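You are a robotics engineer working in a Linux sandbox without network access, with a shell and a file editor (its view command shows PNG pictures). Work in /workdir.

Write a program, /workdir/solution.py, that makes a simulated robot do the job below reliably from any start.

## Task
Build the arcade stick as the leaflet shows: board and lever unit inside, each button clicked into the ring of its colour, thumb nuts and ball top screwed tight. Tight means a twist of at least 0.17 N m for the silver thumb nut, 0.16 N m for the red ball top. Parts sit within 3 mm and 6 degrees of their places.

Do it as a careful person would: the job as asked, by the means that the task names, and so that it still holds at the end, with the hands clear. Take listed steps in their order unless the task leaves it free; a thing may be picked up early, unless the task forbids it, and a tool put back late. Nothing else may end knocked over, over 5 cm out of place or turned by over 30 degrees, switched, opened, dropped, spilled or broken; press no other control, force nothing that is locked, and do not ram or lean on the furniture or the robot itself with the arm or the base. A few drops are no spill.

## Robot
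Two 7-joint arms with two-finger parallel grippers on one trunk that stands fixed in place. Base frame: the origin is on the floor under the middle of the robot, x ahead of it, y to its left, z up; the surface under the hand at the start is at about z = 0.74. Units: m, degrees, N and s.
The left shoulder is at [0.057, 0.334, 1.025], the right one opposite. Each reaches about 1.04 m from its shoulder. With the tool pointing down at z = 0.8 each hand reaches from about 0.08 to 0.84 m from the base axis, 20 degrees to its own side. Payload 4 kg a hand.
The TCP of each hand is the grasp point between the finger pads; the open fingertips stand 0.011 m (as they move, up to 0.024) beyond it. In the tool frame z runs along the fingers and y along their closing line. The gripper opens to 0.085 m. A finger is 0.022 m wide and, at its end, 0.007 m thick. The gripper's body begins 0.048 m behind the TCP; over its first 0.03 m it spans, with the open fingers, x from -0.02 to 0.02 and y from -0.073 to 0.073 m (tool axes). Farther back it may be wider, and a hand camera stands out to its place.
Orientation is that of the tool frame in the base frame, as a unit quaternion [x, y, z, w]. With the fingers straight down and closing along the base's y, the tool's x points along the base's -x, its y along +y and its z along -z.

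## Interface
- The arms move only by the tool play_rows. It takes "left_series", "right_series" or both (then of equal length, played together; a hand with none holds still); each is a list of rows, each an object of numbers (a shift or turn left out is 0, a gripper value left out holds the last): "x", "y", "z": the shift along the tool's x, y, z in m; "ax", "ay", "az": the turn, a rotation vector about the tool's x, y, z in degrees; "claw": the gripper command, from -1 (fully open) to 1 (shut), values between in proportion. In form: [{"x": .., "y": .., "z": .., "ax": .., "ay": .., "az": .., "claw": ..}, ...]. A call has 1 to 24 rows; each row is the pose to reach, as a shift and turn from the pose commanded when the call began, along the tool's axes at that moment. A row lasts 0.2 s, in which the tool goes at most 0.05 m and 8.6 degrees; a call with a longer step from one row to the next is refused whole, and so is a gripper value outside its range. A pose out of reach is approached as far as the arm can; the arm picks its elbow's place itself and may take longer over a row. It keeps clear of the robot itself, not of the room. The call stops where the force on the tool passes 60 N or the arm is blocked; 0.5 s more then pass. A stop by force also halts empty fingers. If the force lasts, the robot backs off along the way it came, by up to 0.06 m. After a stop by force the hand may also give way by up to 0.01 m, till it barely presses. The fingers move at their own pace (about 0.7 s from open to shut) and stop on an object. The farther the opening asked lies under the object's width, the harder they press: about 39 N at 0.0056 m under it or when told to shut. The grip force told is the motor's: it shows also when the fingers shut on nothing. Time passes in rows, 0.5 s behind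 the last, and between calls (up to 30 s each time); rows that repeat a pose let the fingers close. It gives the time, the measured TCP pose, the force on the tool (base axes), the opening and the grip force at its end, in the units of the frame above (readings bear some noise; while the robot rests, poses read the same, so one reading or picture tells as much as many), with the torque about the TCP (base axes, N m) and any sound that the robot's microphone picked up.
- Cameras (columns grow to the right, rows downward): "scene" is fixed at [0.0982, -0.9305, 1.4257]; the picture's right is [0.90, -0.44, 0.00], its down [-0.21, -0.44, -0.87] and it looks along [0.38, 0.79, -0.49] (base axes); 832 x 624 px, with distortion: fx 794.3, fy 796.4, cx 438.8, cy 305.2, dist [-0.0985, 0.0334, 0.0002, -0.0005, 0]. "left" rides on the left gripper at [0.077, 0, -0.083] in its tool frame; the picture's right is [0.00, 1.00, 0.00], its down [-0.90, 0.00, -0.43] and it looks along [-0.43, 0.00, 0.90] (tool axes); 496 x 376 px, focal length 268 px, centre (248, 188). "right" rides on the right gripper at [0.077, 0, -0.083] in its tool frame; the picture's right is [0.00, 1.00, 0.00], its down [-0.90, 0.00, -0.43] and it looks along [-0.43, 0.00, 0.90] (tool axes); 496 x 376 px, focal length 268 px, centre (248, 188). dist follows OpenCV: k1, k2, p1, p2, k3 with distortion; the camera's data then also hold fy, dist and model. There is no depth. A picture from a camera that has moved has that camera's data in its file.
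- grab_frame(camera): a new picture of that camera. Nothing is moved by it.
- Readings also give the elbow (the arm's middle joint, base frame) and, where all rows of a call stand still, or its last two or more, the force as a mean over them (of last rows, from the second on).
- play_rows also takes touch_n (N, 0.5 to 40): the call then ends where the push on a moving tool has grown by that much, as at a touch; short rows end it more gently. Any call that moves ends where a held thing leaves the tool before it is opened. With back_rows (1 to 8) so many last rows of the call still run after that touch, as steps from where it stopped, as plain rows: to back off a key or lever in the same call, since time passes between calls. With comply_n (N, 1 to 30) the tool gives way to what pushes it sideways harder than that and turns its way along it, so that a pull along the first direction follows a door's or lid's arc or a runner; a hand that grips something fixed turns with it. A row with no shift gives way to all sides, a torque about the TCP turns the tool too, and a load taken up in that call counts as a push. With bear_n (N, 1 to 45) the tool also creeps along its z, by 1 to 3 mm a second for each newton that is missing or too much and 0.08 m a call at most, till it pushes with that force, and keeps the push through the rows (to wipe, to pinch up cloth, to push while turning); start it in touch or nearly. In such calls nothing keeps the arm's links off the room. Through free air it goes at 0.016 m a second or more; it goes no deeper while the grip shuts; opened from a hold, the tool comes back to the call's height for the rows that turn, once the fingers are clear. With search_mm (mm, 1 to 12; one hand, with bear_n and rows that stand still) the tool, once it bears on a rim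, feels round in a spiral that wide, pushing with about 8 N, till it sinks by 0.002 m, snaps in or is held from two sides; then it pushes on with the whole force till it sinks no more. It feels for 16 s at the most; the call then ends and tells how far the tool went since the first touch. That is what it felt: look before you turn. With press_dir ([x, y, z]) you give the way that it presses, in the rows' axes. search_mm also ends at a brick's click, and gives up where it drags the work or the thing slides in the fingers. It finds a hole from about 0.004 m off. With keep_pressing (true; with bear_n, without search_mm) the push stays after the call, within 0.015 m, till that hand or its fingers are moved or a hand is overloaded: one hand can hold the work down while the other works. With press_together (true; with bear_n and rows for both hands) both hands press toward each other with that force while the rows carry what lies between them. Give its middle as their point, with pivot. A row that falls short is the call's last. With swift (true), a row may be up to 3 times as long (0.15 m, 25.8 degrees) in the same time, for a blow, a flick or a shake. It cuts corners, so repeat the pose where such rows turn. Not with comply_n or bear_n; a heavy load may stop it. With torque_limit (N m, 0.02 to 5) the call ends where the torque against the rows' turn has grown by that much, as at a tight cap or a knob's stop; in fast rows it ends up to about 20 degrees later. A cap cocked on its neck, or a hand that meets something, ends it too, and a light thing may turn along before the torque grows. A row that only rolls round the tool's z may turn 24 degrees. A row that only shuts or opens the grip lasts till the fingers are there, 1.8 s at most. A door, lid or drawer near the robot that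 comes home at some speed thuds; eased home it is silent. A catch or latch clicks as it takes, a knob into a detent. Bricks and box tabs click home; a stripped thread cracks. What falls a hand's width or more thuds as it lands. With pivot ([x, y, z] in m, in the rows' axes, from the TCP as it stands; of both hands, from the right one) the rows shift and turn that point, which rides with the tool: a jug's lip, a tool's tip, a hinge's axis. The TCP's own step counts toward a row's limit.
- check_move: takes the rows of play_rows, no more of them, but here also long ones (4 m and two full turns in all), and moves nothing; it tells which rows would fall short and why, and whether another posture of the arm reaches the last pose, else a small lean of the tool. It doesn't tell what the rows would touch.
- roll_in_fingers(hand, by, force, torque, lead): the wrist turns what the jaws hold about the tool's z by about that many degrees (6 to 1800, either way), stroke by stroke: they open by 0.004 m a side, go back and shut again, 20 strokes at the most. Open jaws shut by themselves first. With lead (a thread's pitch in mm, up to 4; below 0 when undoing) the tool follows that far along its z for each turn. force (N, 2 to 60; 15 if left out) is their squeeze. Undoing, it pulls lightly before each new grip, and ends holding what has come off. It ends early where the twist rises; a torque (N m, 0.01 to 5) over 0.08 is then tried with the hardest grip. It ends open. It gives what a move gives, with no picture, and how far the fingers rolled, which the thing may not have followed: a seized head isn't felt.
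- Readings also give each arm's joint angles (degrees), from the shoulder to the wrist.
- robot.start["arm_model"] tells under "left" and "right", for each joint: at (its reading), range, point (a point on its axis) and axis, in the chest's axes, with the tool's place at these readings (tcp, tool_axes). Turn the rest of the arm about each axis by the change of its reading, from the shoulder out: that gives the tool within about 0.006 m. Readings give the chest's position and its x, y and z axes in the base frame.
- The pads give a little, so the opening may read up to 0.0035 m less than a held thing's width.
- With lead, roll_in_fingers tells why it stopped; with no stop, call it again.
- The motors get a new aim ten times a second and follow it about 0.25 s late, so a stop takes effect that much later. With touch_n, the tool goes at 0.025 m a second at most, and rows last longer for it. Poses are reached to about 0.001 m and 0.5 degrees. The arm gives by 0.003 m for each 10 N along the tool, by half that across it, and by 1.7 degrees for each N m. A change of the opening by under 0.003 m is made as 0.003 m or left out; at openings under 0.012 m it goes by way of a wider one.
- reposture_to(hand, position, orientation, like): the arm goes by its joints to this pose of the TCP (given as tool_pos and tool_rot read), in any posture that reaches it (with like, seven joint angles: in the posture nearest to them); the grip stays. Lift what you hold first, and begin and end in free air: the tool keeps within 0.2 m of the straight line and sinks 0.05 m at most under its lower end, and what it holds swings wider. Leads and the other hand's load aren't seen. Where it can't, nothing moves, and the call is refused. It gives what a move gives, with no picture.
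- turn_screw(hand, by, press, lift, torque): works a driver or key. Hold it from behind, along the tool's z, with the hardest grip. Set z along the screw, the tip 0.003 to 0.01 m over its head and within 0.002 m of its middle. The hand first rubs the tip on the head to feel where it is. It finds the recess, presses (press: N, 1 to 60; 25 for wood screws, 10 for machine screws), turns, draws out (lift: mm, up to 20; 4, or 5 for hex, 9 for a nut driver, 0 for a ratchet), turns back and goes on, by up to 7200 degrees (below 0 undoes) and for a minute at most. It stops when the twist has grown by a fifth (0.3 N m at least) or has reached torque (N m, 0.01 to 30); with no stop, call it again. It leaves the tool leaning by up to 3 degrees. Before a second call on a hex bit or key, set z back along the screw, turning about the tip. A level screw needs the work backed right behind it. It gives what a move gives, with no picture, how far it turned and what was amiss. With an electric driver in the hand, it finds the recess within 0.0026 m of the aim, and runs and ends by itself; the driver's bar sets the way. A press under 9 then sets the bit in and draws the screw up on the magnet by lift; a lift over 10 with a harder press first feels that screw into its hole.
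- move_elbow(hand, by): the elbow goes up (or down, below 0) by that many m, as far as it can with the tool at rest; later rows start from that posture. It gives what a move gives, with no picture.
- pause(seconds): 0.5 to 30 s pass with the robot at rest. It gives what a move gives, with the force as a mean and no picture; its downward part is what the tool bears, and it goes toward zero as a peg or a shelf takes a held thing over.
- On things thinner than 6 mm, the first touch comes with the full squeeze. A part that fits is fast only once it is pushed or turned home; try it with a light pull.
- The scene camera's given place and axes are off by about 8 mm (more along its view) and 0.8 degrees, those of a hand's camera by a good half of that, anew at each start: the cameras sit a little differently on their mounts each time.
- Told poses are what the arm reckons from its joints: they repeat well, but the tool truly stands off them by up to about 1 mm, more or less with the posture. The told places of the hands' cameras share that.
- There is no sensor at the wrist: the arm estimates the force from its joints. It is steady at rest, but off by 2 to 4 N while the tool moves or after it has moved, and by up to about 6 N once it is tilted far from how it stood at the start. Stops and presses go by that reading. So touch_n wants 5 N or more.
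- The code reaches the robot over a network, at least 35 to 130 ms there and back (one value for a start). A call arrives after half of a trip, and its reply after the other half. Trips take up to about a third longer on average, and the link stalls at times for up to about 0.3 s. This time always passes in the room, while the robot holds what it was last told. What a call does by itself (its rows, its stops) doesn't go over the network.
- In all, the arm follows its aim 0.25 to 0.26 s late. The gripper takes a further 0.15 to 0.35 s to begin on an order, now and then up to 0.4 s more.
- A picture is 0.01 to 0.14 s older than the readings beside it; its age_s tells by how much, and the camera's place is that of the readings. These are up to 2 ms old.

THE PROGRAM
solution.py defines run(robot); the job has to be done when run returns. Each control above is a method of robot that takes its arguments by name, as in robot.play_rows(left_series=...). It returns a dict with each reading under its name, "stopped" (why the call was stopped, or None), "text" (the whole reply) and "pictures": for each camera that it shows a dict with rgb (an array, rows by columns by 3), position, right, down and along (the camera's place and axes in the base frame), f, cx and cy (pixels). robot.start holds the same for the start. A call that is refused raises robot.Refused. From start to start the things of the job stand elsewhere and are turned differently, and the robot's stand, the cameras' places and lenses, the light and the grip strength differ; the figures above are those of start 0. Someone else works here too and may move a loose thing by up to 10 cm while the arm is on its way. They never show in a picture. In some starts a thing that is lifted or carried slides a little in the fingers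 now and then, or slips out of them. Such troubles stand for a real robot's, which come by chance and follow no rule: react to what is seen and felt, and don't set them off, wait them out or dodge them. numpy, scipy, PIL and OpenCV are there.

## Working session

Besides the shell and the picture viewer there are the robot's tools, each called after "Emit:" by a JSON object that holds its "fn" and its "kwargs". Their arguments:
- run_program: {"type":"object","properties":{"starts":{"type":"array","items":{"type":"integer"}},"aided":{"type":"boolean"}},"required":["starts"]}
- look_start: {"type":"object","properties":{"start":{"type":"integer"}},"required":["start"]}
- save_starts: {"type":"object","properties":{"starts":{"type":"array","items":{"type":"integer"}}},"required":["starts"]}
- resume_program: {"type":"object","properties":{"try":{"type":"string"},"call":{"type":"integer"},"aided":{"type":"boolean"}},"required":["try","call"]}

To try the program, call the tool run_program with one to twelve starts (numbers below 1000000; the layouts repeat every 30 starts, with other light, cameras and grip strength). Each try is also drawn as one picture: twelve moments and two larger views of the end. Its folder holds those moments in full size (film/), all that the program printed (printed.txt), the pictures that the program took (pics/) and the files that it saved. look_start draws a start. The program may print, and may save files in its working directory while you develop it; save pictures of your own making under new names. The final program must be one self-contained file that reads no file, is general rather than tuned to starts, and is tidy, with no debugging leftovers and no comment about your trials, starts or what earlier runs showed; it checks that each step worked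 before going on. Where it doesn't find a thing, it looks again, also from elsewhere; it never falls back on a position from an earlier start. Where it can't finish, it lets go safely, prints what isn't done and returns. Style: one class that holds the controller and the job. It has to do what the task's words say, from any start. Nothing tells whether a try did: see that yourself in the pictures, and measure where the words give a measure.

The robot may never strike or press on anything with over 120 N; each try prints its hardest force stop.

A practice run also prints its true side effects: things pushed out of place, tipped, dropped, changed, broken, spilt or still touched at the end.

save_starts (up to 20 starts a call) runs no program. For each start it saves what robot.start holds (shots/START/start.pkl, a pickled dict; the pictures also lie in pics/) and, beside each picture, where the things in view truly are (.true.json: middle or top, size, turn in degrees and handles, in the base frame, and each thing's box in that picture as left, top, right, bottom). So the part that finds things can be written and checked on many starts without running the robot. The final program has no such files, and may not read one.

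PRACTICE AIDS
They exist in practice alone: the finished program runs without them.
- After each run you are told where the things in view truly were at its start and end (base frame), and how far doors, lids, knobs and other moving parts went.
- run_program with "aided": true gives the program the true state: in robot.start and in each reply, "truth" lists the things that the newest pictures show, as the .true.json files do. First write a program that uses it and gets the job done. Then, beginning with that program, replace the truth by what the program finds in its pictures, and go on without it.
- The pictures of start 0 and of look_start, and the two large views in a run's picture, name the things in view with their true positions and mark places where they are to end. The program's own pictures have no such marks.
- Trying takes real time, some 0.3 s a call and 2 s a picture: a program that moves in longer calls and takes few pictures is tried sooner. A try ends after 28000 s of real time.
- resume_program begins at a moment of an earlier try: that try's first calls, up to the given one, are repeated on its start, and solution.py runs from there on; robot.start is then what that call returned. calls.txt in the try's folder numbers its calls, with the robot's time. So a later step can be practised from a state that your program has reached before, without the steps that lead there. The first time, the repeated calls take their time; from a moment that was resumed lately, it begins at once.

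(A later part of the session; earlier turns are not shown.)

```bash
cd /workdir && cat mk.sh && wc -l src/parts/*.py && cat src/parts/a_geometry.py
```

```text
#!/bin/bash
# mk.sh final | mk.sh dev "extra python"
cd /workdir; cat src/parts/a_geometry.py > /tmp/s.py; echo >> /tmp/s.py; cat src/parts/b_vision.py src/parts/c_class.py >> /tmp/s.py
if [ "$1" = dev ]; then cat dev/tail.py >> /tmp/s.py; echo "$2" >> /tmp/s.py; fi
python -m py_compile /tmp/s.py && cp /tmp/s.py solution.py; wc -l solution.py
  357 src/parts/a_geometry.py
  323 src/parts/b_vision.py
  728 src/parts/c_class.py
 1408 total
"""Builds the arcade stick in the order of its leaflet.

The left hand does the assembly; the right hand brings over what the left cannot reach.
Lengths are millimetres, angles degrees and poses 4 x 4 matrices in the base frame.
"""
from contextlib import suppress
from itertools import product
from types import SimpleNamespace

import cv2
import numpy as np
from numpy.linalg import inv, norm
from scipy.spatial.transform import Rotation

# ---------------------------------------------------------------------------- geometry


def turn(vector):
    return Rotation.from_rotvec(vector, degrees=True).as_matrix()


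def turn_of(matrix):
    return Rotation.from_matrix(matrix[:3, :3]).as_rotvec(degrees=True)


def frame(position=(0, 0, 0), rotation=np.eye(3)):
    pose = np.eye(4)
    pose[:3, :3], pose[:3, 3] = rotation, position
    return pose


def upright(position, yaw=0.0):
    return frame(position, turn([0, 0, yaw]))


def shifted(pose, shift):
    return frame(shift) @ pose


def raised(pose, height):
    return shifted(pose, (0, 0, height))


def turned(pose, vector, about):
    return frame(about, turn(vector)) @ shifted(pose, -np.asarray(about))


def pointing_down(position, yaw, lean=0.0):
    """A pose of the tool; lean lifts the side that carries the camera."""
    return frame(position, turn([0, 0, yaw]) @ turn([0, 180 + lean, 0]))


def origin(pose):
    return pose[:3, 3].copy()


def yaw_of(pose):
    return np.degrees(np.arctan2(-pose[0, 1], pose[1, 1]))


def tilt_of(pose):
    return np.degrees(np.arccos(np.clip(pose[2, 2], -1, 1)))


def lean_of(tool):
    return np.degrees(np.arctan2(tool[2, 0], -tool[2, 2]))


def placed(pose, points):
    return np.asarray(points, float) @ pose[:3, :3].T + pose[:3, 3]


def apart(first, second):
    """Level distance between the origins of two poses."""
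    return norm(first[:2, 3] - second[:2, 3])


def wrap(angle):
    return (angle + 180) % 360 - 180


def circle(radius, z, x=0.0, y=0.0, count=32):
    angles = np.arange(count) * 2 * np.pi / count
    return np.column_stack([x + radius * np.cos(angles), y + radius * np.sin(angles), np.full(count, z)])


def rectangle(length, width, z, x=0.0, y=0.0):
    corners = ((-1, -1), (1, -1), (1, 1), (-1, 1))
    return np.array([(x + i * length / 2, y + j * width / 2, z) for i, j in corners], float)


def edges(outline, inside=0, spacing=5.0):
    """Rows of point, tangent and polarity along an outline; inside is 1 if it is brighter, -1 if darker."""
    rows = []
    for start, end in zip(outline, np.roll(outline, -1, axis=0)):
        length = norm(end - start)
        count = max(1, int(length / spacing))
        rows += [[*(start + (end - start) * (k + 0.5) / count), *(end - start) / length, inside] for k in range(count)]
    return np.array(rows)


def block(xs, ys, zs):
    return np.stack(np.meshgrid(xs, ys, zs), -1).reshape(-1, 3).astype(float)


def changed(record, **changes):
    return SimpleNamespace(**{**vars(record), **changes})


# ---------------------------------------------------------------------------- the robot

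SHOULDER = {"left": frame((60, 330, 1025)), "right": frame((60, -330, 1025))}
PARKED = {"left": pointing_down((490, 720, 970), 120), "right": pointing_down((400, -640, 970), 180)}
SURVEY = {"left": [pointing_down((x, y, 970), yaw) for x, y, yaw in
                   ((490, 720, 120), (570, 560, 90), (570, 400, 90), (570, 240, 90), (570, 80, 90))],
          "right": [pointing_down((x, y, 970), yaw) for x, y, yaw in
                    ((620, -280, -90), (640, -130, -90), (620, 20, -90), (490, 190, 90))]}
EASY_REACH, FULL_REACH, WRIST_TO_TCP, FULL_OPENING = 700.0, 730.0, 310.0, 85.0
PLAIN_POSTURE = [0, 20, 0, 85, 0, 75, 0]
MARGIN = 12


def stretch(hand, tool):
    """Distance from the shoulder to the wrist."""
    return norm(placed(tool, (0, 0, -WRIST_TO_TCP)) - origin(SHOULDER[hand]))


def within_reach(hand, tool):
    """The pose, drawn level toward the shoulder as far as it is out of reach."""
    inward = (origin(SHOULDER[hand]) - origin(tool)) * (1, 1, 0)
    while stretch(hand, tool) > FULL_REACH:
        tool = shifted(tool, inward / norm(inward))
    return tool


def winding(hand, tool):
    """How far the wrist is rolled from its middle, where the camera is on the side away from the shoulder."""
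    x, y, _ = origin(tool) - origin(SHOULDER[hand])
    return wrap(yaw_of(tool) - np.degrees(np.arctan2(y, x)) - 180)


def unwound(hand, tool, roll=0):
    """The tool pointing down at the same place, with the wrist rolled that far from its middle."""
    return pointing_down(origin(tool), yaw_of(tool) - winding(hand, tool) + roll)


def workable(hand, tool):
    """Whether the arm can take a pose and rise from it; a hand that leans far has to point away from the shoulder."""
    far, wound, lean = stretch(hand, raised(tool, 30)), abs(winding(hand, tool)), lean_of(tool)
    return far <= FULL_REACH and (-34 < lean < 38 and wound <= 160 or 0 < lean < 64 and wound < 35 and far > 320)


def backed_off(tool, way):
    """The pose drawn upward between the planes of its finger pads."""
    up = np.array([0, 0, 1]) - tool[:3, 1] * tool[2, 1]
    return shifted(tool, way * up / norm(up))


def tip_reach(opening):
    """How far the fingertips stand beyond the TCP."""
    return np.sqrt(58.0 ** 2 - (opening / 2 - 5) ** 2) - 33.7


def finger_faces(opening):
    """The lower faces of the stepped fingers in the tool frame."""
    return [rectangle(width, thickness, tip_reach(opening) - back, y=side * (opening + thickness) / 2)
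            for side in (-1, 1) for width, thickness, back in ((22, 8, 0), (22, 18, 15), (40, 34, 38))]


def hand_faces(opening):
    return finger_faces(opening) + [rectangle(40, 100, -48), rectangle(64, 48, -66, 72), rectangle(84, 100, -78),
                                    rectangle(84, 84, -125), rectangle(84, 84, -175)]


def surroundings(faces):
    """Points on and around level rectangular faces, and how far beside its face each lies."""
    points, gaps = [], []
    for face in faces:
        low, high = face.min(axis=0), face.max(axis=0)
        points.append(block(*(np.arange(low[k] - MARGIN, high[k] + MARGIN + 1, 2) for k in (0, 1)), [low[2]]))
        gaps.append(norm(points[-1] - np.clip(points[-1], low, high), axis=1))
    return np.vstack(points), np.concatenate(gaps)


# ---------------------------------------------------------------------------- the things

TABLE = 740.0
MAP_CORNER, MAP_SIZE = np.array([150.0, -650.0]), (950, 1700)
CASE_RIM, PANEL_TOP, REST_HEIGHT = 51.6, 5.0, 22.0
TIGHT = 0.2  # N m: what the task asks, and a reserve for the noise of the reading
LEAST_THREAD = 2.8  # a nut or ball that binds sooner is not down yet
ANY_TILT = (0, 40, 90, 180)
STUDS = [(-123, 78), (123, 78), (123, -78), (-123, -78)]
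PEGS = [(7, 24), (7, 4), (89, 14)]
SHAFT = (-78, -8)
RINGS = [("white", -8, 68), ("white", 31, 68),
         ("red", -8, 6), ("yellow", 31, 20), ("green", 70, 20), ("blue", 109, 16),
         ("red", -8, -33), ("yellow", 31, -19), ("green", 70, -19), ("blue", 109, -23)]

# Each step names the part, the thing that it goes on and its place on that thing.
LEAFLET = ([("board", "case", (48, 14, 15)), ("lever", "case", (*SHAFT, 10.3)), ("panel", "case", (0, 0, CASE_RIM))]
           + [("nut", "panel", (*stud, PANEL_TOP + 0.4)) for stud in STUDS]
           + [(f"{colour} button", "panel", (x, y, PANEL_TOP - 20)) for colour, x, y in RINGS]
           + [("cover", "panel", (*SHAFT, 0)), ("washer", "cover", (0, 0, PANEL_TOP)), ("ball", "cover", (0, 0, 29))])


def grip(width, height, depth, x=0.0, y=0.0, yaw=0.0, slack=14.0, cost=0.0, roll=0.0):
    """Where the pads hold a part, by what depth the fingertips pass that point, and how far they open for it."""
    return SimpleNamespace(width=width, point=(x, y, height), depth=depth, yaw=yaw, roll=roll, opening=width + slack,
                           cost=cost)


def model(solids, marks=(), undermarks=(), **details):
    """A thing in its own frame, whose origin is under its middle.

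    Shape: solids are outlines filled downward. Loose, it stands foot above the table; fallen, it has one of its tilts.
    Looks: marks and undermarks are the edges on its top and its underside; the points of hull span its silhouette,
    whose polarity is inside. At the height face it shows patches (colour, sign, outlines, cut-outs), which repeat
    after the turn symmetry.
    Handling: it is taken by one of its grips, or brought over by one of its far_grips, and lean is the most that the
    hand may lean to fit it. It meets its place at entry over the seat, is eased in with a sway that wide, and is let
    go or screwed from release.
    """
    marks, undermarks = (np.vstack([np.zeros((0, 7)), *rows]) for rows in (marks, undermarks))
    return changed(SimpleNamespace(solids=solids, marks=marks, undermarks=undermarks, foot=0, tilts=(0, 15), hull=None,
                                   inside=0, face=0, symmetry=0, far_grips=None, lean=0, sway=1.2, pitch=0), **details)


def round_model(colour, profile, cutouts=(), **details):
    radius = max(r for r, _ in profile)
    around = [circle(radius + 8, 0)], [circle(radius + 3, 0)]
    patches = 2 * [(colour, 1, [circle(0.85 * radius, 0)], cutouts)] + [(colour, -1, *around), ("ground", 1, *around)]
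    solids = [circle(r, z) for r, z in profile]
    return model(solids, radius=radius, patches=patches, hull=np.vstack(solids), **details)


def button_model(colour, rim):
    profile = [(rim - 4.3, 0), (rim - 2, 3.3), (rim, 20.5), (rim, 23), (rim - 4, 28.3), (5, 30)]
    return round_model(colour, profile, marks=[edges(circle(rim - 4, 28.3))], face=21,
                       undermarks=[edges(circle(*profile[0]))], tilts=ANY_TILT,
                       grips=[grip(2 * rim, 22, 6)], lean=20, entry=20, release=11, sway=0)


def pads_model(opening):
    """The outline of the two finger pads as the hand's own camera sees it, in the tool frame."""
    half, tip = opening / 2, tip_reach(opening)
    lines = np.array([[(-10.7, half, tip - 6), (-10.7, half, tip - 28)], [(6, half, tip), (-6, half, tip)],
                      [(10.45, half + 1, tip - 0.85), (10.45, half + 4, tip - 0.85)]])
    rows = [[*point, *(end - start) / norm(end - start), -side]
            for side in (-1, 1) for start, end in lines * (1, side, 1) for point in np.linspace(start, end, 10)]
    return model([], undermarks=rows)


MODELS = {
    "case": model(
        [rectangle(280, 10, CASE_RIM, y=y) for y in (-90, 90)] + [rectangle(10, 190, CASE_RIM, x) for x in (-135, 135)]
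        + [rectangle(280, 190, 10), rectangle(60, 60, 16, *SHAFT)] + [circle(2.5, 68, *stud) for stud in STUDS]
        + [rectangle(26, 26, CASE_RIM, *stud) for stud in STUDS],
        marks=[edges(rectangle(280, 190, CASE_RIM)), edges(rectangle(260, 170, CASE_RIM), -1)]
        + [edges(circle(5, 15, *peg), 1) for peg in PEGS],
        face=CASE_RIM, symmetry=180,
        patches=[("wood", 1, [rectangle(280, 190, 0)], [rectangle(260, 170, 0)]),
                 ("wood", -1, [rectangle(304, 214, 0)], [rectangle(284, 194, 0)]),
                 ("table", -1, [rectangle(240, 150, 0)], [])]),
    "panel": model(
        [rectangle(280, 190, PANEL_TOP)], foot=REST_HEIGHT,
        marks=[edges(circle((12 if colour == "white" else 15) + out, PANEL_TOP, x, y), inside)
               for colour, x, y in RINGS for out, inside in ((4, 1), (0, -1))]
        + [edges(circle(35.6 + 0.9 * inside, PANEL_TOP, *SHAFT, 48), inside) for inside in (1, -1)],
        hull=block((-140, 140), (-95, 95), (0, PANEL_TOP)), inside=-1, face=PANEL_TOP, symmetry=360,
        patches=[(colour, 1, [circle(20, 0, x, y)], [circle(14, 0, x, y)]) for colour, x, y in RINGS[2:]]
        + [("purple", 1, [rectangle(280, 190, 0)], [rectangle(160, 95, 0, 50, -5)]),
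           ("purple", -1, [rectangle(304, 214, 0)], [rectangle(284, 194, 0)])] * 2,
        grips=[grip(9, 2.5, depth, -8, -13.5, 180, 23, cost) for depth, cost in ((11.5, 0), (1, 20))],
        entry=16.4, release=1.5),
    "board": model(
        [rectangle(96, 45, 1.6)] + [rectangle(62, 8, 10.6, 1.2, y) for y in (-18.5, 18.5)],
        marks=[edges(rectangle(96, 45, 1.6), 0, 3)]
        + [edges(rectangle(62, 8, 10.6, 1.2, y), 0, 3) for y in (-18.5, 18.5)]
        + [edges(circle(2.2, 1.6, x - 48, y - 14, 12)) for x, y in PEGS],
        undermarks=[edges(rectangle(96, 45, 0), 0, 3)] + [edges(circle(2.2, 0, x - 48, y - 14, 12)) for x, y in PEGS],
        face=5.0, symmetry=360, tilts=(0, 20, 180),
        patches=[("green", 1, [rectangle(96, 45, 0)], [rectangle(64, 10, 0, 1.2, 18.5)]),
                 ("green", -1, [rectangle(112, 61, 0)], [rectangle(100, 49, 0)])] * 2
        + [("pale", 1, [rectangle(62, 8, 0, 1.2, 18.5)], [])],
        grips=[grip(45, 6, 4, yaw=yaw) for yaw in (0, 180)]
        + [grip(8, 7, 3.5, *place, slack=9, cost=6 + abs(place[0]) / 9)
           for place in block((-18, 0, 18), (-18.5, 18.5), (0, 180))], entry=8, release=1),
    "lever": model(
        [rectangle(54, 84, 41.2), circle(4.5, 69), circle(3, 80)],
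        marks=[edges(rectangle(54, 84, 41.2), 0, 3)]
        + [edges(circle(2.8, 41.2, x, y, 12), -1) for x in (-19, 19) for y in (-19, 19)],
        face=41.2, symmetry=180,
        patches=[("pale", 1, [rectangle(52, 82, 0)], []),
                 ("pale", -1, [rectangle(78, 108, 0)], [rectangle(58, 88, 0)]),
                 ("hole", 1, [circle(2, 0, x, y) for x in (-19, 19) for y in (-19, 19)], []),
                 ("hole", -1, [rectangle(52, 82, 0)], [])],
        grips=[grip(54, 36, 8, yaw=yaw) for yaw in (90, 270)],
        far_grips=[grip(9, 60, 7, yaw=yaw) for yaw in range(0, 360, 10)], entry=5.7, release=0.7),
    **{f"{colour} button": button_model(colour, 16.5) for colour in ("red", "yellow", "green", "blue")},
    "white button": button_model("pale", 13.6),
    "nut": round_model("pale", [(12.5, 4), (12.5, 12.7)],
                       marks=[edges(circle(12.5, 12.7)), edges(circle(2.6, 12.7, count=16), -1)], face=12.7,
                       undermarks=[edges(circle(radius, z, count=count))
                                   for radius, z, count in ((12.5, 4, 24), (6, 0, 8), (2.6, 0, 16))],
                       tilts=ANY_TILT, grips=[grip(25, 8.5, 4.5)], entry=11, release=4.5, pitch=0.8),
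    "cover": round_model("dark", [(7, 0), (7, 28.6)], inside=-1, face=14, tilts=(0, 90),
                         grips=[grip(14, 22, 6)], lean=20, entry=27.7, release=2),
    "washer": round_model("dark", [(19, 0), (19, 2)], [circle(9, 0)], marks=[edges(circle(7.4, 2, count=16))],
                          foot=13, face=2, grips=[grip(38, 1, 3.5)], lean=35, entry=23.5, release=5, sway=2),
    "ball": round_model("red", [(17.4 * np.cos(angle), 15.5 + 17.4 * np.sin(angle))
                                for angle in np.radians(np.arange(-60, 81, 10))], face=16, tilts=[0],
                        grips=[grip(34.5, 16, 10)], entry=9.4, release=3.4, pitch=1.0),
    "spool": model([circle(20, 5), circle(10, 13), circle(6, 19)]),
    "rest": model([rectangle(14, 104, REST_HEIGHT, x) for x in (-70, 70)] + [rectangle(140, 14, 8)]),
    "leaflet": model([rectangle(10, 440, 1.45 * (x + 5), x) for x in range(5, 200, 10)], symmetry=360,
                     patches=[("table", -1, [rectangle(40, 400, 0, 24)], []),
                              ("pale", 1, [rectangle(12, 400, 0, 8)], []),
                              ("table", 1, [rectangle(16, 400, 0, -12)], []),
                              ("table", -1, [rectangle(30, 30, 0, 20, y) for y in (-190, 190)], []),
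                              ("table", 1, [rectangle(30, 30, 0, 10, y) for y in (-245, 245)], [])]),
}
ROUND = [kind for kind, shape in MODELS.items() if hasattr(shape, "radius")]


def thing(kind, pose, quality=0.0):
    return SimpleNamespace(kind=kind, shape=MODELS[kind], pose=pose, quality=quality, fitted=kind == "case",
                           examined=False, fallen=False)


def toppled(part):
    return part.kind in ROUND and tilt_of(part.pose) > 20


def size_of(shape):
    return norm(np.vstack(shape.solids)[:, :2], axis=1).max()


def gripping(pose, grip, yaw=0, lean=0, floor=-np.inf):
    """The pose of the tool that holds a thing by a grip, with the fingertips no lower than the floor."""
    tool = (pose @ pointing_down(grip.point, grip.yaw + yaw, lean)
            @ upright((0, 0, grip.depth - tip_reach(grip.width)), grip.roll))
    return raised(tool, max(0, floor - 0.3 - placed(tool, np.vstack(finger_faces(grip.width)))[:, 2].min()))


def relief_of(things):
    """A map of the heights of the table with these things on it, one cell a millimetre."""
    relief = np.full(MAP_SIZE[::-1], TABLE, np.float32)
    outlines = [placed(each.pose, outline) for each in things for outline in each.shape.solids]
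    for outline in sorted(outlines, key=lambda outline: outline[:, 2].max()):
        fill(relief, outline[:, :2] - MAP_CORNER, outline[:, 2].max())
    return relief


def room_in(free):
    """For each cell of a map the distance to the nearest that is not free."""
    return cv2.distanceTransform(np.uint8(free), cv2.DIST_L2, 5)
```

```bash
cd /workdir && OMP_NUM_THREADS=1 timeout 560 python dev/t51.py 2>&1 | tail -30
```

```text
take cover         | m [ 0.13 -0.04  0.  ] s [0.19 0.42 0.  ] r 0.0 sup 0.99 0.86 | m [ 0.18 -0.05  0.  ] s [0.18 0.44 0.  ] r 0.0 sup 0.99 0.96 dmax 0.18
take lever         | m [ 0.17 -0.04  0.  ] s [0.26 0.24 0.  ] r 0.2 sup 0.91 0.82 | m [ 0.19 -0.02  0.  ] s [0.26 0.2  0.  ] r 0.2 sup 0.92 0.81 dmax 0.14
take nut           | m [-0.02 -0.09  0.  ] s [0.33 0.39 0.  ] r 0.0 sup 0.87 0.07 | m [-0.   -0.07  0.  ] s [0.34 0.43 0.  ] r 0.0 sup 0.90 0.07 dmax 0.31
take panel         | m [ 0.02 -0.01  0.  ] s [0.16 0.15 0.  ] r 0.1 sup 0.86 0.71 | m [-0.01  0.03  0.  ] s [0.15 0.17 0.  ] r 0.1 sup 0.99 0.98 dmax 0.17
take washer        | m [-0.03 -0.    0.  ] s [0.23 0.2  0.  ] r 0.0 sup 0.93 0.86 | m [ 0.01 -0.03  0.  ] s [0.24 0.23 0.  ] r 0.0 sup 0.93 0.81 dmax 0.11
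take white button  | m [0.2 0.  0. ] s [0.66 0.23 0.  ] r 0.0 sup 0.77 0.07 | m [ 0.21 -0.02  0.  ] s [0.65 0.23 0.  ] r 0.0 sup 0.77 0.09 dmax 0.20
047_start215 0 old mount pads [-1.63  1.03  5.97  0.    0.    0.    0.67]
047_start215 0 old mount left [-1.91  1.23  3.29  0.12 -0.07 -0.2   0.67]
047_start215 0 old mount right [ 2.58 -1.31  2.78  0.    0.    0.    0.67]
047_start215 46 old seat board [ 0.48  0.68  0.08 -0.03 -0.2   0.1   0.61]
047_start215 68 old seat lever [ 0.28  0.1   2.24  0.81  0.1  -0.16  0.89]
047_start215 89 old seat panel [-0.05 -0.47 -0.    0.08 -0.   -0.18  0.6 ]
047_start215 0 new mount pads [-1.63  1.03  5.94  0.    0.    0.    0.97]
047_start215 0 new mount left [-1.78  1.26  4.11  0.18 -0.11 -0.16  0.97]
047_start215 0 new mount right [ 2.58 -1.34  2.8   0.    0.    0.    0.97]
047_start215 46 new seat board [ 0.72  1.34 -1.04  0.57  0.12 -0.01  0.88]
047_start215 68 new seat lever [-0.39  0.11  0.2   0.72  0.19 -0.22  0.99]
047_start215 89 new seat panel [-0.05 -0.35  0.17  0.    0.02 -0.22  0.99]
047_start273 0 old mount pads [ 1.42  0.5  -3.93  0.    0.    0.    0.57]
047_start273 0 old mount left [ 1.74  1.81 -7.37  0.66  0.05  0.    0.57]
047_start273 0 old mount right [ -2.39   3.91 -11.31   0.     0.     0.     0.57]
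047_start273 68 old seat board [-0.01 -0.01  0.25 -0.59 -1.42 -0.57  0.67]
047_start273 164 old seat lever [ 2.18 -0.16  3.82  0.15 -0.53  0.05  0.89]
047_start273 193 old seat lever [ 1.9  -0.08  4.07  0.06 -1.26 -0.18  0.82]
047_start273 0 new mount pads [ 1.42  0.5  -3.92  0.    0.    0.    0.91]
047_start273 0 new mount left [ 1.8   0.69 -5.97  0.55  0.03  0.19  0.91]
047_start273 0 new mount right [ -2.39   3.76 -11.22   0.     0.     0.     0.91]
047_start273 68 new seat board [-0.02  0.48  0.44  2.2  -0.59 -0.68  0.81]
047_start273 164 new seat lever [ 1.49 -0.21  0.38 -0.01 -0.43 -0.12  0.96]
047_start273 193 new seat lever [ 1.13 -0.    0.33 -0.01 -1.18 -0.33  0.98]
```

```bash
cd /workdir && cat src/parts/b_vision.py
```

```text
# ---------------------------------------------------------------------------- pictures

NEAR, MIDDLING, FAR = (4, 3, 2, 1.5), (6, 4, 3, 2, 1.5), (11, 8, 5, 3, 2, 1.5)  # pixels searched, round by round
BLOOM = 0.3  # pixels by which what is bright may spread into what is dark
OAK = (0.13, 0.29)  # the table's tones in white light


def tones(rgb):
    """Per pixel the logarithms of red over green, green over blue and brightness."""
    logs = np.log(cv2.GaussianBlur(rgb.astype(np.float32), (0, 0), 0.8) + 4)
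    return np.stack([logs[..., 0] - logs[..., 1], logs[..., 1] - logs[..., 2], logs.max(axis=2)], -1)


def glare(rgb):
    """Which pixels are so bright that they may be washed-out oak."""
    return (cv2.blur(rgb, (3, 3)) > (243, 230, 160)).all(axis=2)


def table_tone_of(views):
    pixels = np.vstack([np.where(glare(view.rgb)[..., None], (*OAK, 5.8), tones(view.rgb)) for view in views])
    warmth = pixels[..., 0] + pixels[..., 1]
    return np.median(pixels[(warmth > 0.25) & (warmth < 0.9) & (pixels[..., 2] > 4.6)], axis=0)


def colour_masks(rgb, table_tone):
    """Which pixels show each colour, with the oak of the table as the white balance."""
    red, yellow, light = np.moveaxis(tones(rgb) - table_tone + (*OAK, 0), -1, 0)
    strength, hue = np.hypot(red, yellow), np.degrees(np.arctan2(yellow, red))

    def coloured(middle, spread, least):
        return (abs(wrap(hue - middle)) < spread) & (strength > least) & (light > -1.9)

    pale, washed_out = (strength < 0.15) & (light > -0.8), glare(rgb)
    table = (abs(red - 0.11) < 0.09) & (abs(yellow - 0.29) < 0.12) & (light > -1.2) | washed_out & ~pale
    hole = cv2.dilate(cv2.medianBlur(rgb, 13)[..., 2] / (rgb[..., 2] + 10.0), np.ones((4, 4))) > 1.3
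    return {"table": table, "ground": table | washed_out, "pale": pale, "glare": washed_out & pale, "hole": hole,
            "wood": coloured(56, 12, 0.35) & (red > 0.2) | coloured(75, 20, 0.42) & (rgb[..., 0] > 245),
            "red": coloured(3, 24, 0.3), "yellow": coloured(88, 16, 0.5), "green": coloured(148, 28, 0.25),
            "blue": coloured(228, 22, 0.3), "purple": coloured(285, 35, 0.14),
            "dark": (strength < 0.2) & (light < -0.3) | (light < -1.3)}


def project(view, points):
    local = placed(inv(view.camera), points)
    return local[..., :2] / np.maximum(local[..., 2:], 1.0) * view.focal + view.centre


def sample(image, pixels):
    pixels = pixels.astype(np.float32)
    return cv2.remap(image, pixels[..., 0], pixels[..., 1], cv2.INTER_CUBIC, borderMode=cv2.BORDER_REPLICATE)


def fill(image, outline, value):
    hull = cv2.convexHull(np.clip(np.round(outline[:, :2] * 8), -1e5, 1e5).astype(np.int32))
    cv2.fillConvexPoly(image, hull, float(value), shift=3)


def lookup(image, points):
    """The values of an image at the nearest pixels, 0 outside it."""
    cells = np.round(points[..., :2]).astype(int)
    inside = np.clip(cells, 0, np.array(image.shape[::-1]) - 1)
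    return image[inside[..., 1], inside[..., 0]] * (cells == inside).all(axis=-1)


def on_map(image, points):
    return lookup(image, points[..., :2] - MAP_CORNER)


def without(view, things):
    """The view with these things blanked out."""
    clear = view.clear.copy()
    for each in things:
        for outline in each.shape.solids:
            fill(clear, project(view, placed(each.pose, np.vstack([outline, outline * (1, 1, 0)]))), 0)
    return changed(view, clear=cv2.erode(clear, np.ones((5, 5), np.uint8)))


def map_to_picture(view, height, cell):
    """The homography from a map of the level plane at that height to the picture."""
    plane = np.array([[cell, 0, MAP_CORNER[0]], [0, cell, MAP_CORNER[1]], [0, 0, height], [0, 0, 1]])
    lens = np.array([[view.focal, 0, view.centre[0]], [0, view.focal, view.centre[1]], [0, 0, 1]])
    return lens @ (inv(view.camera) @ plane)[:3]


def confined(view, table_top):
    """The view with all that lies beside the table blanked out."""
    table = cv2.warpPerspective(np.uint8(table_top), map_to_picture(view, TABLE, 1), view.clear.shape[::-1])
    return changed(view, clear=view.clear * table)


def from_above(views, colour, height, cell):
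    """A map of the level plane at that height: 1 where it shows the colour, -1 where not, 0 where unseen."""
    size, total = (MAP_SIZE[0] // cell, MAP_SIZE[1] // cell), 0
    for view in views:
        votes = np.dstack([view.clear * (2.0 * view.masks[colour] - 1), view.clear]).astype(np.float32)
        total += cv2.warpPerspective(votes, inv(map_to_picture(view, height, cell)), size)
    return total[..., 0] / np.maximum(total[..., 1], 1)


def match_patches(views, shape, foot, least, unseen=0, cell=2):
    """Scores and poses, best first, at which the views show the colour patches of a thing."""
    half = int(max(norm(patch[2][0], axis=1).max() for patch in shape.patches) / cell) + 1
    maps = {colour: from_above(views, colour, foot + shape.face, cell) for colour in {p[0] for p in shape.patches}}
    left, top, width, height = cv2.boundingRect(np.uint8(next(iter(maps.values())) != 0))
    maps = {colour: np.where(votes == 0, unseen, votes)[top:top + height, left:left + width]
            for colour, votes in maps.items()}
    best, best_yaw = np.full((height, width), -1, np.float32), np.zeros((height, width))
    for yaw in range(0, max(shape.symmetry, 1), 3):
        kernels = dict.fromkeys(maps, 0)
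        for colour, sign, outlines, cutouts in shape.patches:
            patch = np.zeros((2 * half + 1,) * 2, np.float32)
            for value, group in ((1, outlines), (0, cutouts)):
                for outline in group:
                    fill(patch, outline @ turn([0, 0, -yaw]) / cell + half, value)
            kernels[colour] += sign * patch / patch.sum() / len(shape.patches)
        score = sum(cv2.filter2D(maps[colour], -1, kernels[colour], borderType=cv2.BORDER_CONSTANT) for colour in maps)
        best_yaw[score > best] = yaw
        best = np.maximum(best, score)
    found = []
    while best.size and best.max() > least and len(found) < 12:
        row, column = np.unravel_index(best.argmax(), best.shape)
        spot = MAP_CORNER + cell * np.array([left + column, top + row])
        found.append((best[row, column], upright((*spot, foot), best_yaw[row, column])))
        cv2.circle(best, (int(column), int(row)), half, -1, -1)
    return found


def in_sight(view, points, relief):
    """Which points are in the picture and hidden neither by the hand nor by what stands on the table."""
    seen = lookup(view.clear, project(view, points)) > 0
    if relief is not None:
        rays = origin(view.camera) - points
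        path = points[:, None] + rays[:, None] / rays[:, None, 2:] * np.arange(1.0, 80.0, 2.0)[:, None]
        seen &= (on_map(relief, path) < path[..., 2]).all(axis=1)
    return seen


def expected_edges(view, shape, pose):
    """Points, tangents and polarities of the edges that a thing shows to the view."""
    rows = shape.marks if origin(inv(pose) @ view.camera)[2] > shape.face else shape.undermarks
    if shape.hull is not None:
        pixels = np.float32(project(view, placed(pose, shape.hull)))
        corners = cv2.convexHull(pixels, clockwise=True, returnPoints=False)
        rows = np.vstack([rows, edges(shape.hull[corners.ravel()], shape.inside, 3)])
    return placed(pose, rows[:, :3]), rows[:, 3:6] @ pose[:3, :3].T, rows[:, 6]


def find_edges(view, points, tangents, inside, reach):
    """Normals of the expected edges, and along them the offset and signed contrast of the edges in the picture."""
    pixels = project(view, points)
    along = project(view, points + 0.1 * tangents) - pixels
    normals = along[:, ::-1] * (-1, 1) / np.maximum(norm(along, axis=1, keepdims=True), 1e-9)
    steps = np.arange(-reach - 1, reach + 1.01, 0.5)
    profile = sample(view.image, pixels[:, None] + normals[:, None] * steps[:, None])
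    change = profile[:, 2:] - profile[:, :-2]
    contrast = norm(change, axis=2) * (change.sum(axis=2) * inside[:, None] <= 0)
    before, at, after = contrast[:, :-2], contrast[:, 1:-1], contrast[:, 2:]
    peaks = at * ((at >= before) & (at >= after))
    best = np.arange(len(points)), np.argmax(peaks / (1 + (steps[2:-2] / reach) ** 2), axis=1)
    bend = np.minimum(before[best] - 2 * at[best] + after[best], -1e-6)
    offsets = steps[2:-2][best[1]] + np.clip(0.25 * (before[best] - after[best]) / bend, -0.25, 0.25)
    return normals, offsets, np.copysign(peaks[best], change[:, 1:-1][best].sum(axis=1))


def fit_edges(views, shape, pose, freedom, relief=None, reaches=MIDDLING, mount_freedom=(0,) * 6):
    """Moves a pose until the model's edges lie on those in the views.

    freedom is how far each of its shifts and turns may be off, mount_freedom the same for the camera on the hand.
    The result holds the pose, the change of the mount, how many edge points were in sight and not lost in glare, and
    the share of them met.
    """
    result = SimpleNamespace(pose=pose, mount=np.eye(4), seen=0, support=0.0)
    gone = np.zeros(13)
    for reach in reaches:
        scale = np.array([*freedom, *mount_freedom, BLOOM * (reach in NEAR)])
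        slopes, misses, met, blank = [], [], [], 0
        sunk = np.clip(pose[2, 3] - result.pose[2, 3], 0, 2)  # a thing must not vanish in its own relief
        for view in views:
            view = changed(view, camera=view.camera @ result.mount)
            points, tangents, inside = expected_edges(view, shape, result.pose)
            seen = in_sight(view, points + (0, 0, sunk), relief)
            if not seen.any():
                continue
            points = points[seen]
            normals, offsets, contrast = find_edges(view, points, tangents[seen], inside[seen], reach)
            local = placed(inv(view.camera), points)
            depth = local[:, 2:]
            pull = np.column_stack([normals, -(normals * local[:, :2] / depth).sum(axis=1)]) * view.focal / depth
            push = pull @ view.camera[:3, :3].T
            slopes.append(np.column_stack([push, np.radians(np.cross(points - origin(result.pose), push)),
                                           -pull, -np.radians(np.cross(local, pull)), np.sign(contrast)]) * scale)
            misses.append(offsets - slopes[-1][:, 12] * gone[12])
            met.append(abs(contrast) > 5)
            blank += np.sum(~met[-1] & lookup(view.masks["glare"], project(view, points)))
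        if not slopes:
            return SimpleNamespace(pose=pose, mount=np.eye(4), seen=0, support=0.0)
        slopes, misses, met = np.vstack(slopes), np.concatenate(misses), np.concatenate(met)
        step = np.zeros_like(scale)
        for spread in np.linspace(0.8, 0.2, 8) * reach:
            weighted = slopes.T * met / (1 + ((misses - slopes @ step) / spread) ** 2)
            step = np.linalg.solve(weighted @ slopes + np.eye(len(scale)), weighted @ misses - gone)
        gone += step
        change = step * scale
        result.pose = shifted(turned(result.pose, change[3:6], origin(result.pose)), change[:3])
        result.mount = result.mount @ frame(change[6:9], turn(change[9:12]))
        result.seen = len(met) - blank
        result.support = np.sum(met & (abs(misses - slopes @ step) < 0.9)) / max(result.seen, 1)
    return result


def mount_from_pads(views):
    """The shift of a hand's camera from its told place, from where it sees the fingers against a bright ground."""
    view = changed(views[0], image=np.minimum(np.max([view.image for view in views], axis=0), 127),
                   clear=np.ones_like(views[0].clear), camera=views[0].told)
    return fit_edges([view], pads_model(view.opening), view.tool, (0,) * 6, None, (24, 20, 16, 10, 6, 4, 3, 2, 2),
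                     (5, 5, 8, 0, 0, 0)).mount


def find_large(views, kind, foot):
    """The best fit of a large thing standing at that height, or None."""
    shape, fits = MODELS[kind], []
    for _, pose in match_patches(views, shape, foot, 0.25)[:6]:
        for start in [pose @ upright(step, yaw) for step in [(0, 0, 0), *circle(11, 0, count=4)] for yaw in (0, 180)]:
            fits.append(fit_edges(views, shape, start, (5, 5, 0, 0, 0, 3), relief_of([thing(kind, start)]), FAR))
        fits = [fit for fit in fits if fit.seen > 80 and fit.support > 0.6]
        if any(fit.support > 0.75 for fit in fits):
            break
    return max(fits, key=lambda fit: fit.support, default=None)


def find_leaflet(views, case):
    """What may be the leaflet, best first: it stands beyond the case and faces the robot."""
    leaflets = [thing("leaflet", pose, score - apart(pose, case) / 1000)
                for score, pose in match_patches(views, MODELS["leaflet"], TABLE, 0.35, cell=5)
                if abs(yaw_of(pose)) < 45 and pose[0, 3] > case[0, 3] + 120]
    return sorted(leaflets, key=lambda leaflet: -leaflet.quality)


def evidence(fit):
    return fit.seen * (fit.support - 0.5)


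def likely_spots(views, shape, relief):
    """Poses on the table or on other things, best first, at which the views show the colours of a part."""
    matches = [match for height in (0, 20, 40, 57) for match in match_patches(views, shape, TABLE + height, -0.4, -1)]
    spots = []
    for _, pose in sorted(matches, key=lambda match: -match[0]):
        borne = abs(pose[2, 3] - on_map(relief, origin(pose))) < 16 + size_of(shape) / 3
        if borne and all(apart(pose, other) > 20 for other in spots):
            spots.append(pose)
    return spots[:10]


def fit_fallen(views, shape, spot, relief):
    """The best fit of a part that lies about that spot, tipped any way."""
    middle = (0, 0, np.vstack(shape.solids)[:, 2].max() / 2)
    tips = np.vstack([circle(tilt, 0, count=1 if tilt in (0, 180) else 4 if tilt < 30 else 8) for tilt in shape.tilts])
    starts = [upright(placed(spot, middle), yaw_of(spot) + yaw) @ inv(frame(middle, turn(tip)))
              for yaw in range(0, max(shape.symmetry, 1), 180) for tip in tips]
    freedom = (5, 5, 5) + (10 * tips.any(),) * 3
    return max((fit_edges(views, shape, start, freedom, relief, FAR) for start in [spot, *starts]), key=evidence)


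def settled(views, shape, fit, relief):
    """The pose of a part, made level if it nearly is, and whether it lies otherwise than a loose one stands."""
    tilt, level = tilt_of(fit.pose), upright(origin(fit.pose), yaw_of(fit.pose))
    standing = fit_edges(views, shape, raised(level, TABLE + shape.foot - level[2, 3]), (4, 4, 0, 0, 0, 2), relief)
    if tilt < 20 and standing.support > fit.support - 0.12:
        return standing.pose, False
    return level if size_of(shape) * np.radians(tilt) < 2 else fit.pose, True


def right_way_round(view, pose, relief):
    """The board's pose, turned by half if the view shows its white and its green strip swapped."""
    whiteness = 1.0 * view.masks["pale"] - view.masks["green"]
    white, green = (lookup(whiteness, project(view, strip)) @ in_sight(view, strip, relief) for strip in
                    (placed(pose, block(range(-28, 30, 2), (y - 2, y + 2), [10.6])) for y in (18.5, -18.5)))
    return pose @ upright((0, 0, 0), 180 * (green > white + 15))


def dazzled(view, pose):
    """Whether the table around a place shows as plain white."""
    return lookup(view.masks["glare"], project(view, placed(pose, circle(25, 0)))).mean() > 0.4


def looks_like(view, kind, pose):
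    """Tells parts of one colour and size apart: a nut has a dark bore, and a ball lacks the edge of a button's cap."""
    if kind in ("nut", "white button"):
        bore, top = (sample(view.image, project(view, placed(pose, circle(r, 12.7)))[None]).mean(axis=2)
                     for r in (1, 7))
        return (bore.min() < 0.8 * np.median(top)) == (kind == "nut")
    if kind in ("ball", "red button"):
        cap = MODELS["red button"].marks
        contrast = find_edges(view, placed(pose, cap[:, :3]), cap[:, 3:6], cap[:, 6], 1.5)[2]
        return (np.percentile(abs(contrast), 25) < 8) == (kind == "ball")
    return True


def find_round(view):
    """The round parts that the view shows standing on the table; quality is their lead over any other reading."""
    candidates = []
    for kind in ROUND:
        shape = MODELS[kind]
        for score, pose in match_patches([view], shape, TABLE + shape.foot, 0.35):
            away = (origin(pose) - origin(view.camera)) * (1, 1, 0) / apart(pose, view.camera)
            fit = max((fit_edges([view], shape, shifted(pose, step * away), (4, 4, 0, 0, 0, 0)) for step in (0, -6, 6)),
                      key=lambda fit: fit.support)
            whole = fit.seen > 0.7 * len(expected_edges(view, shape, fit.pose)[0])
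            quality = score + fit.support - 0.3 * (not looks_like(view, kind, fit.pose)) - 0.2 * (kind == "ball")
            if whole and fit.support > 0.55:
                candidates.append(thing(kind, fit.pose, quality))
    found = []
    for part in candidates:
        rivals = [other.quality for other in candidates
                  if overlap(part, other) and (other.kind != part.kind or other.quality > part.quality)]
        nearness = min(1, 260 / norm(origin(part.pose) - origin(view.camera))) ** 3
        found.append(changed(part, quality=nearness * (part.quality - max([1.25, *rivals]))))
    return [part for part in found if part.quality > 0]


def overlap(part, other):
    return apart(part.pose, other.pose) < part.shape.radius + other.shape.radius - 3
```

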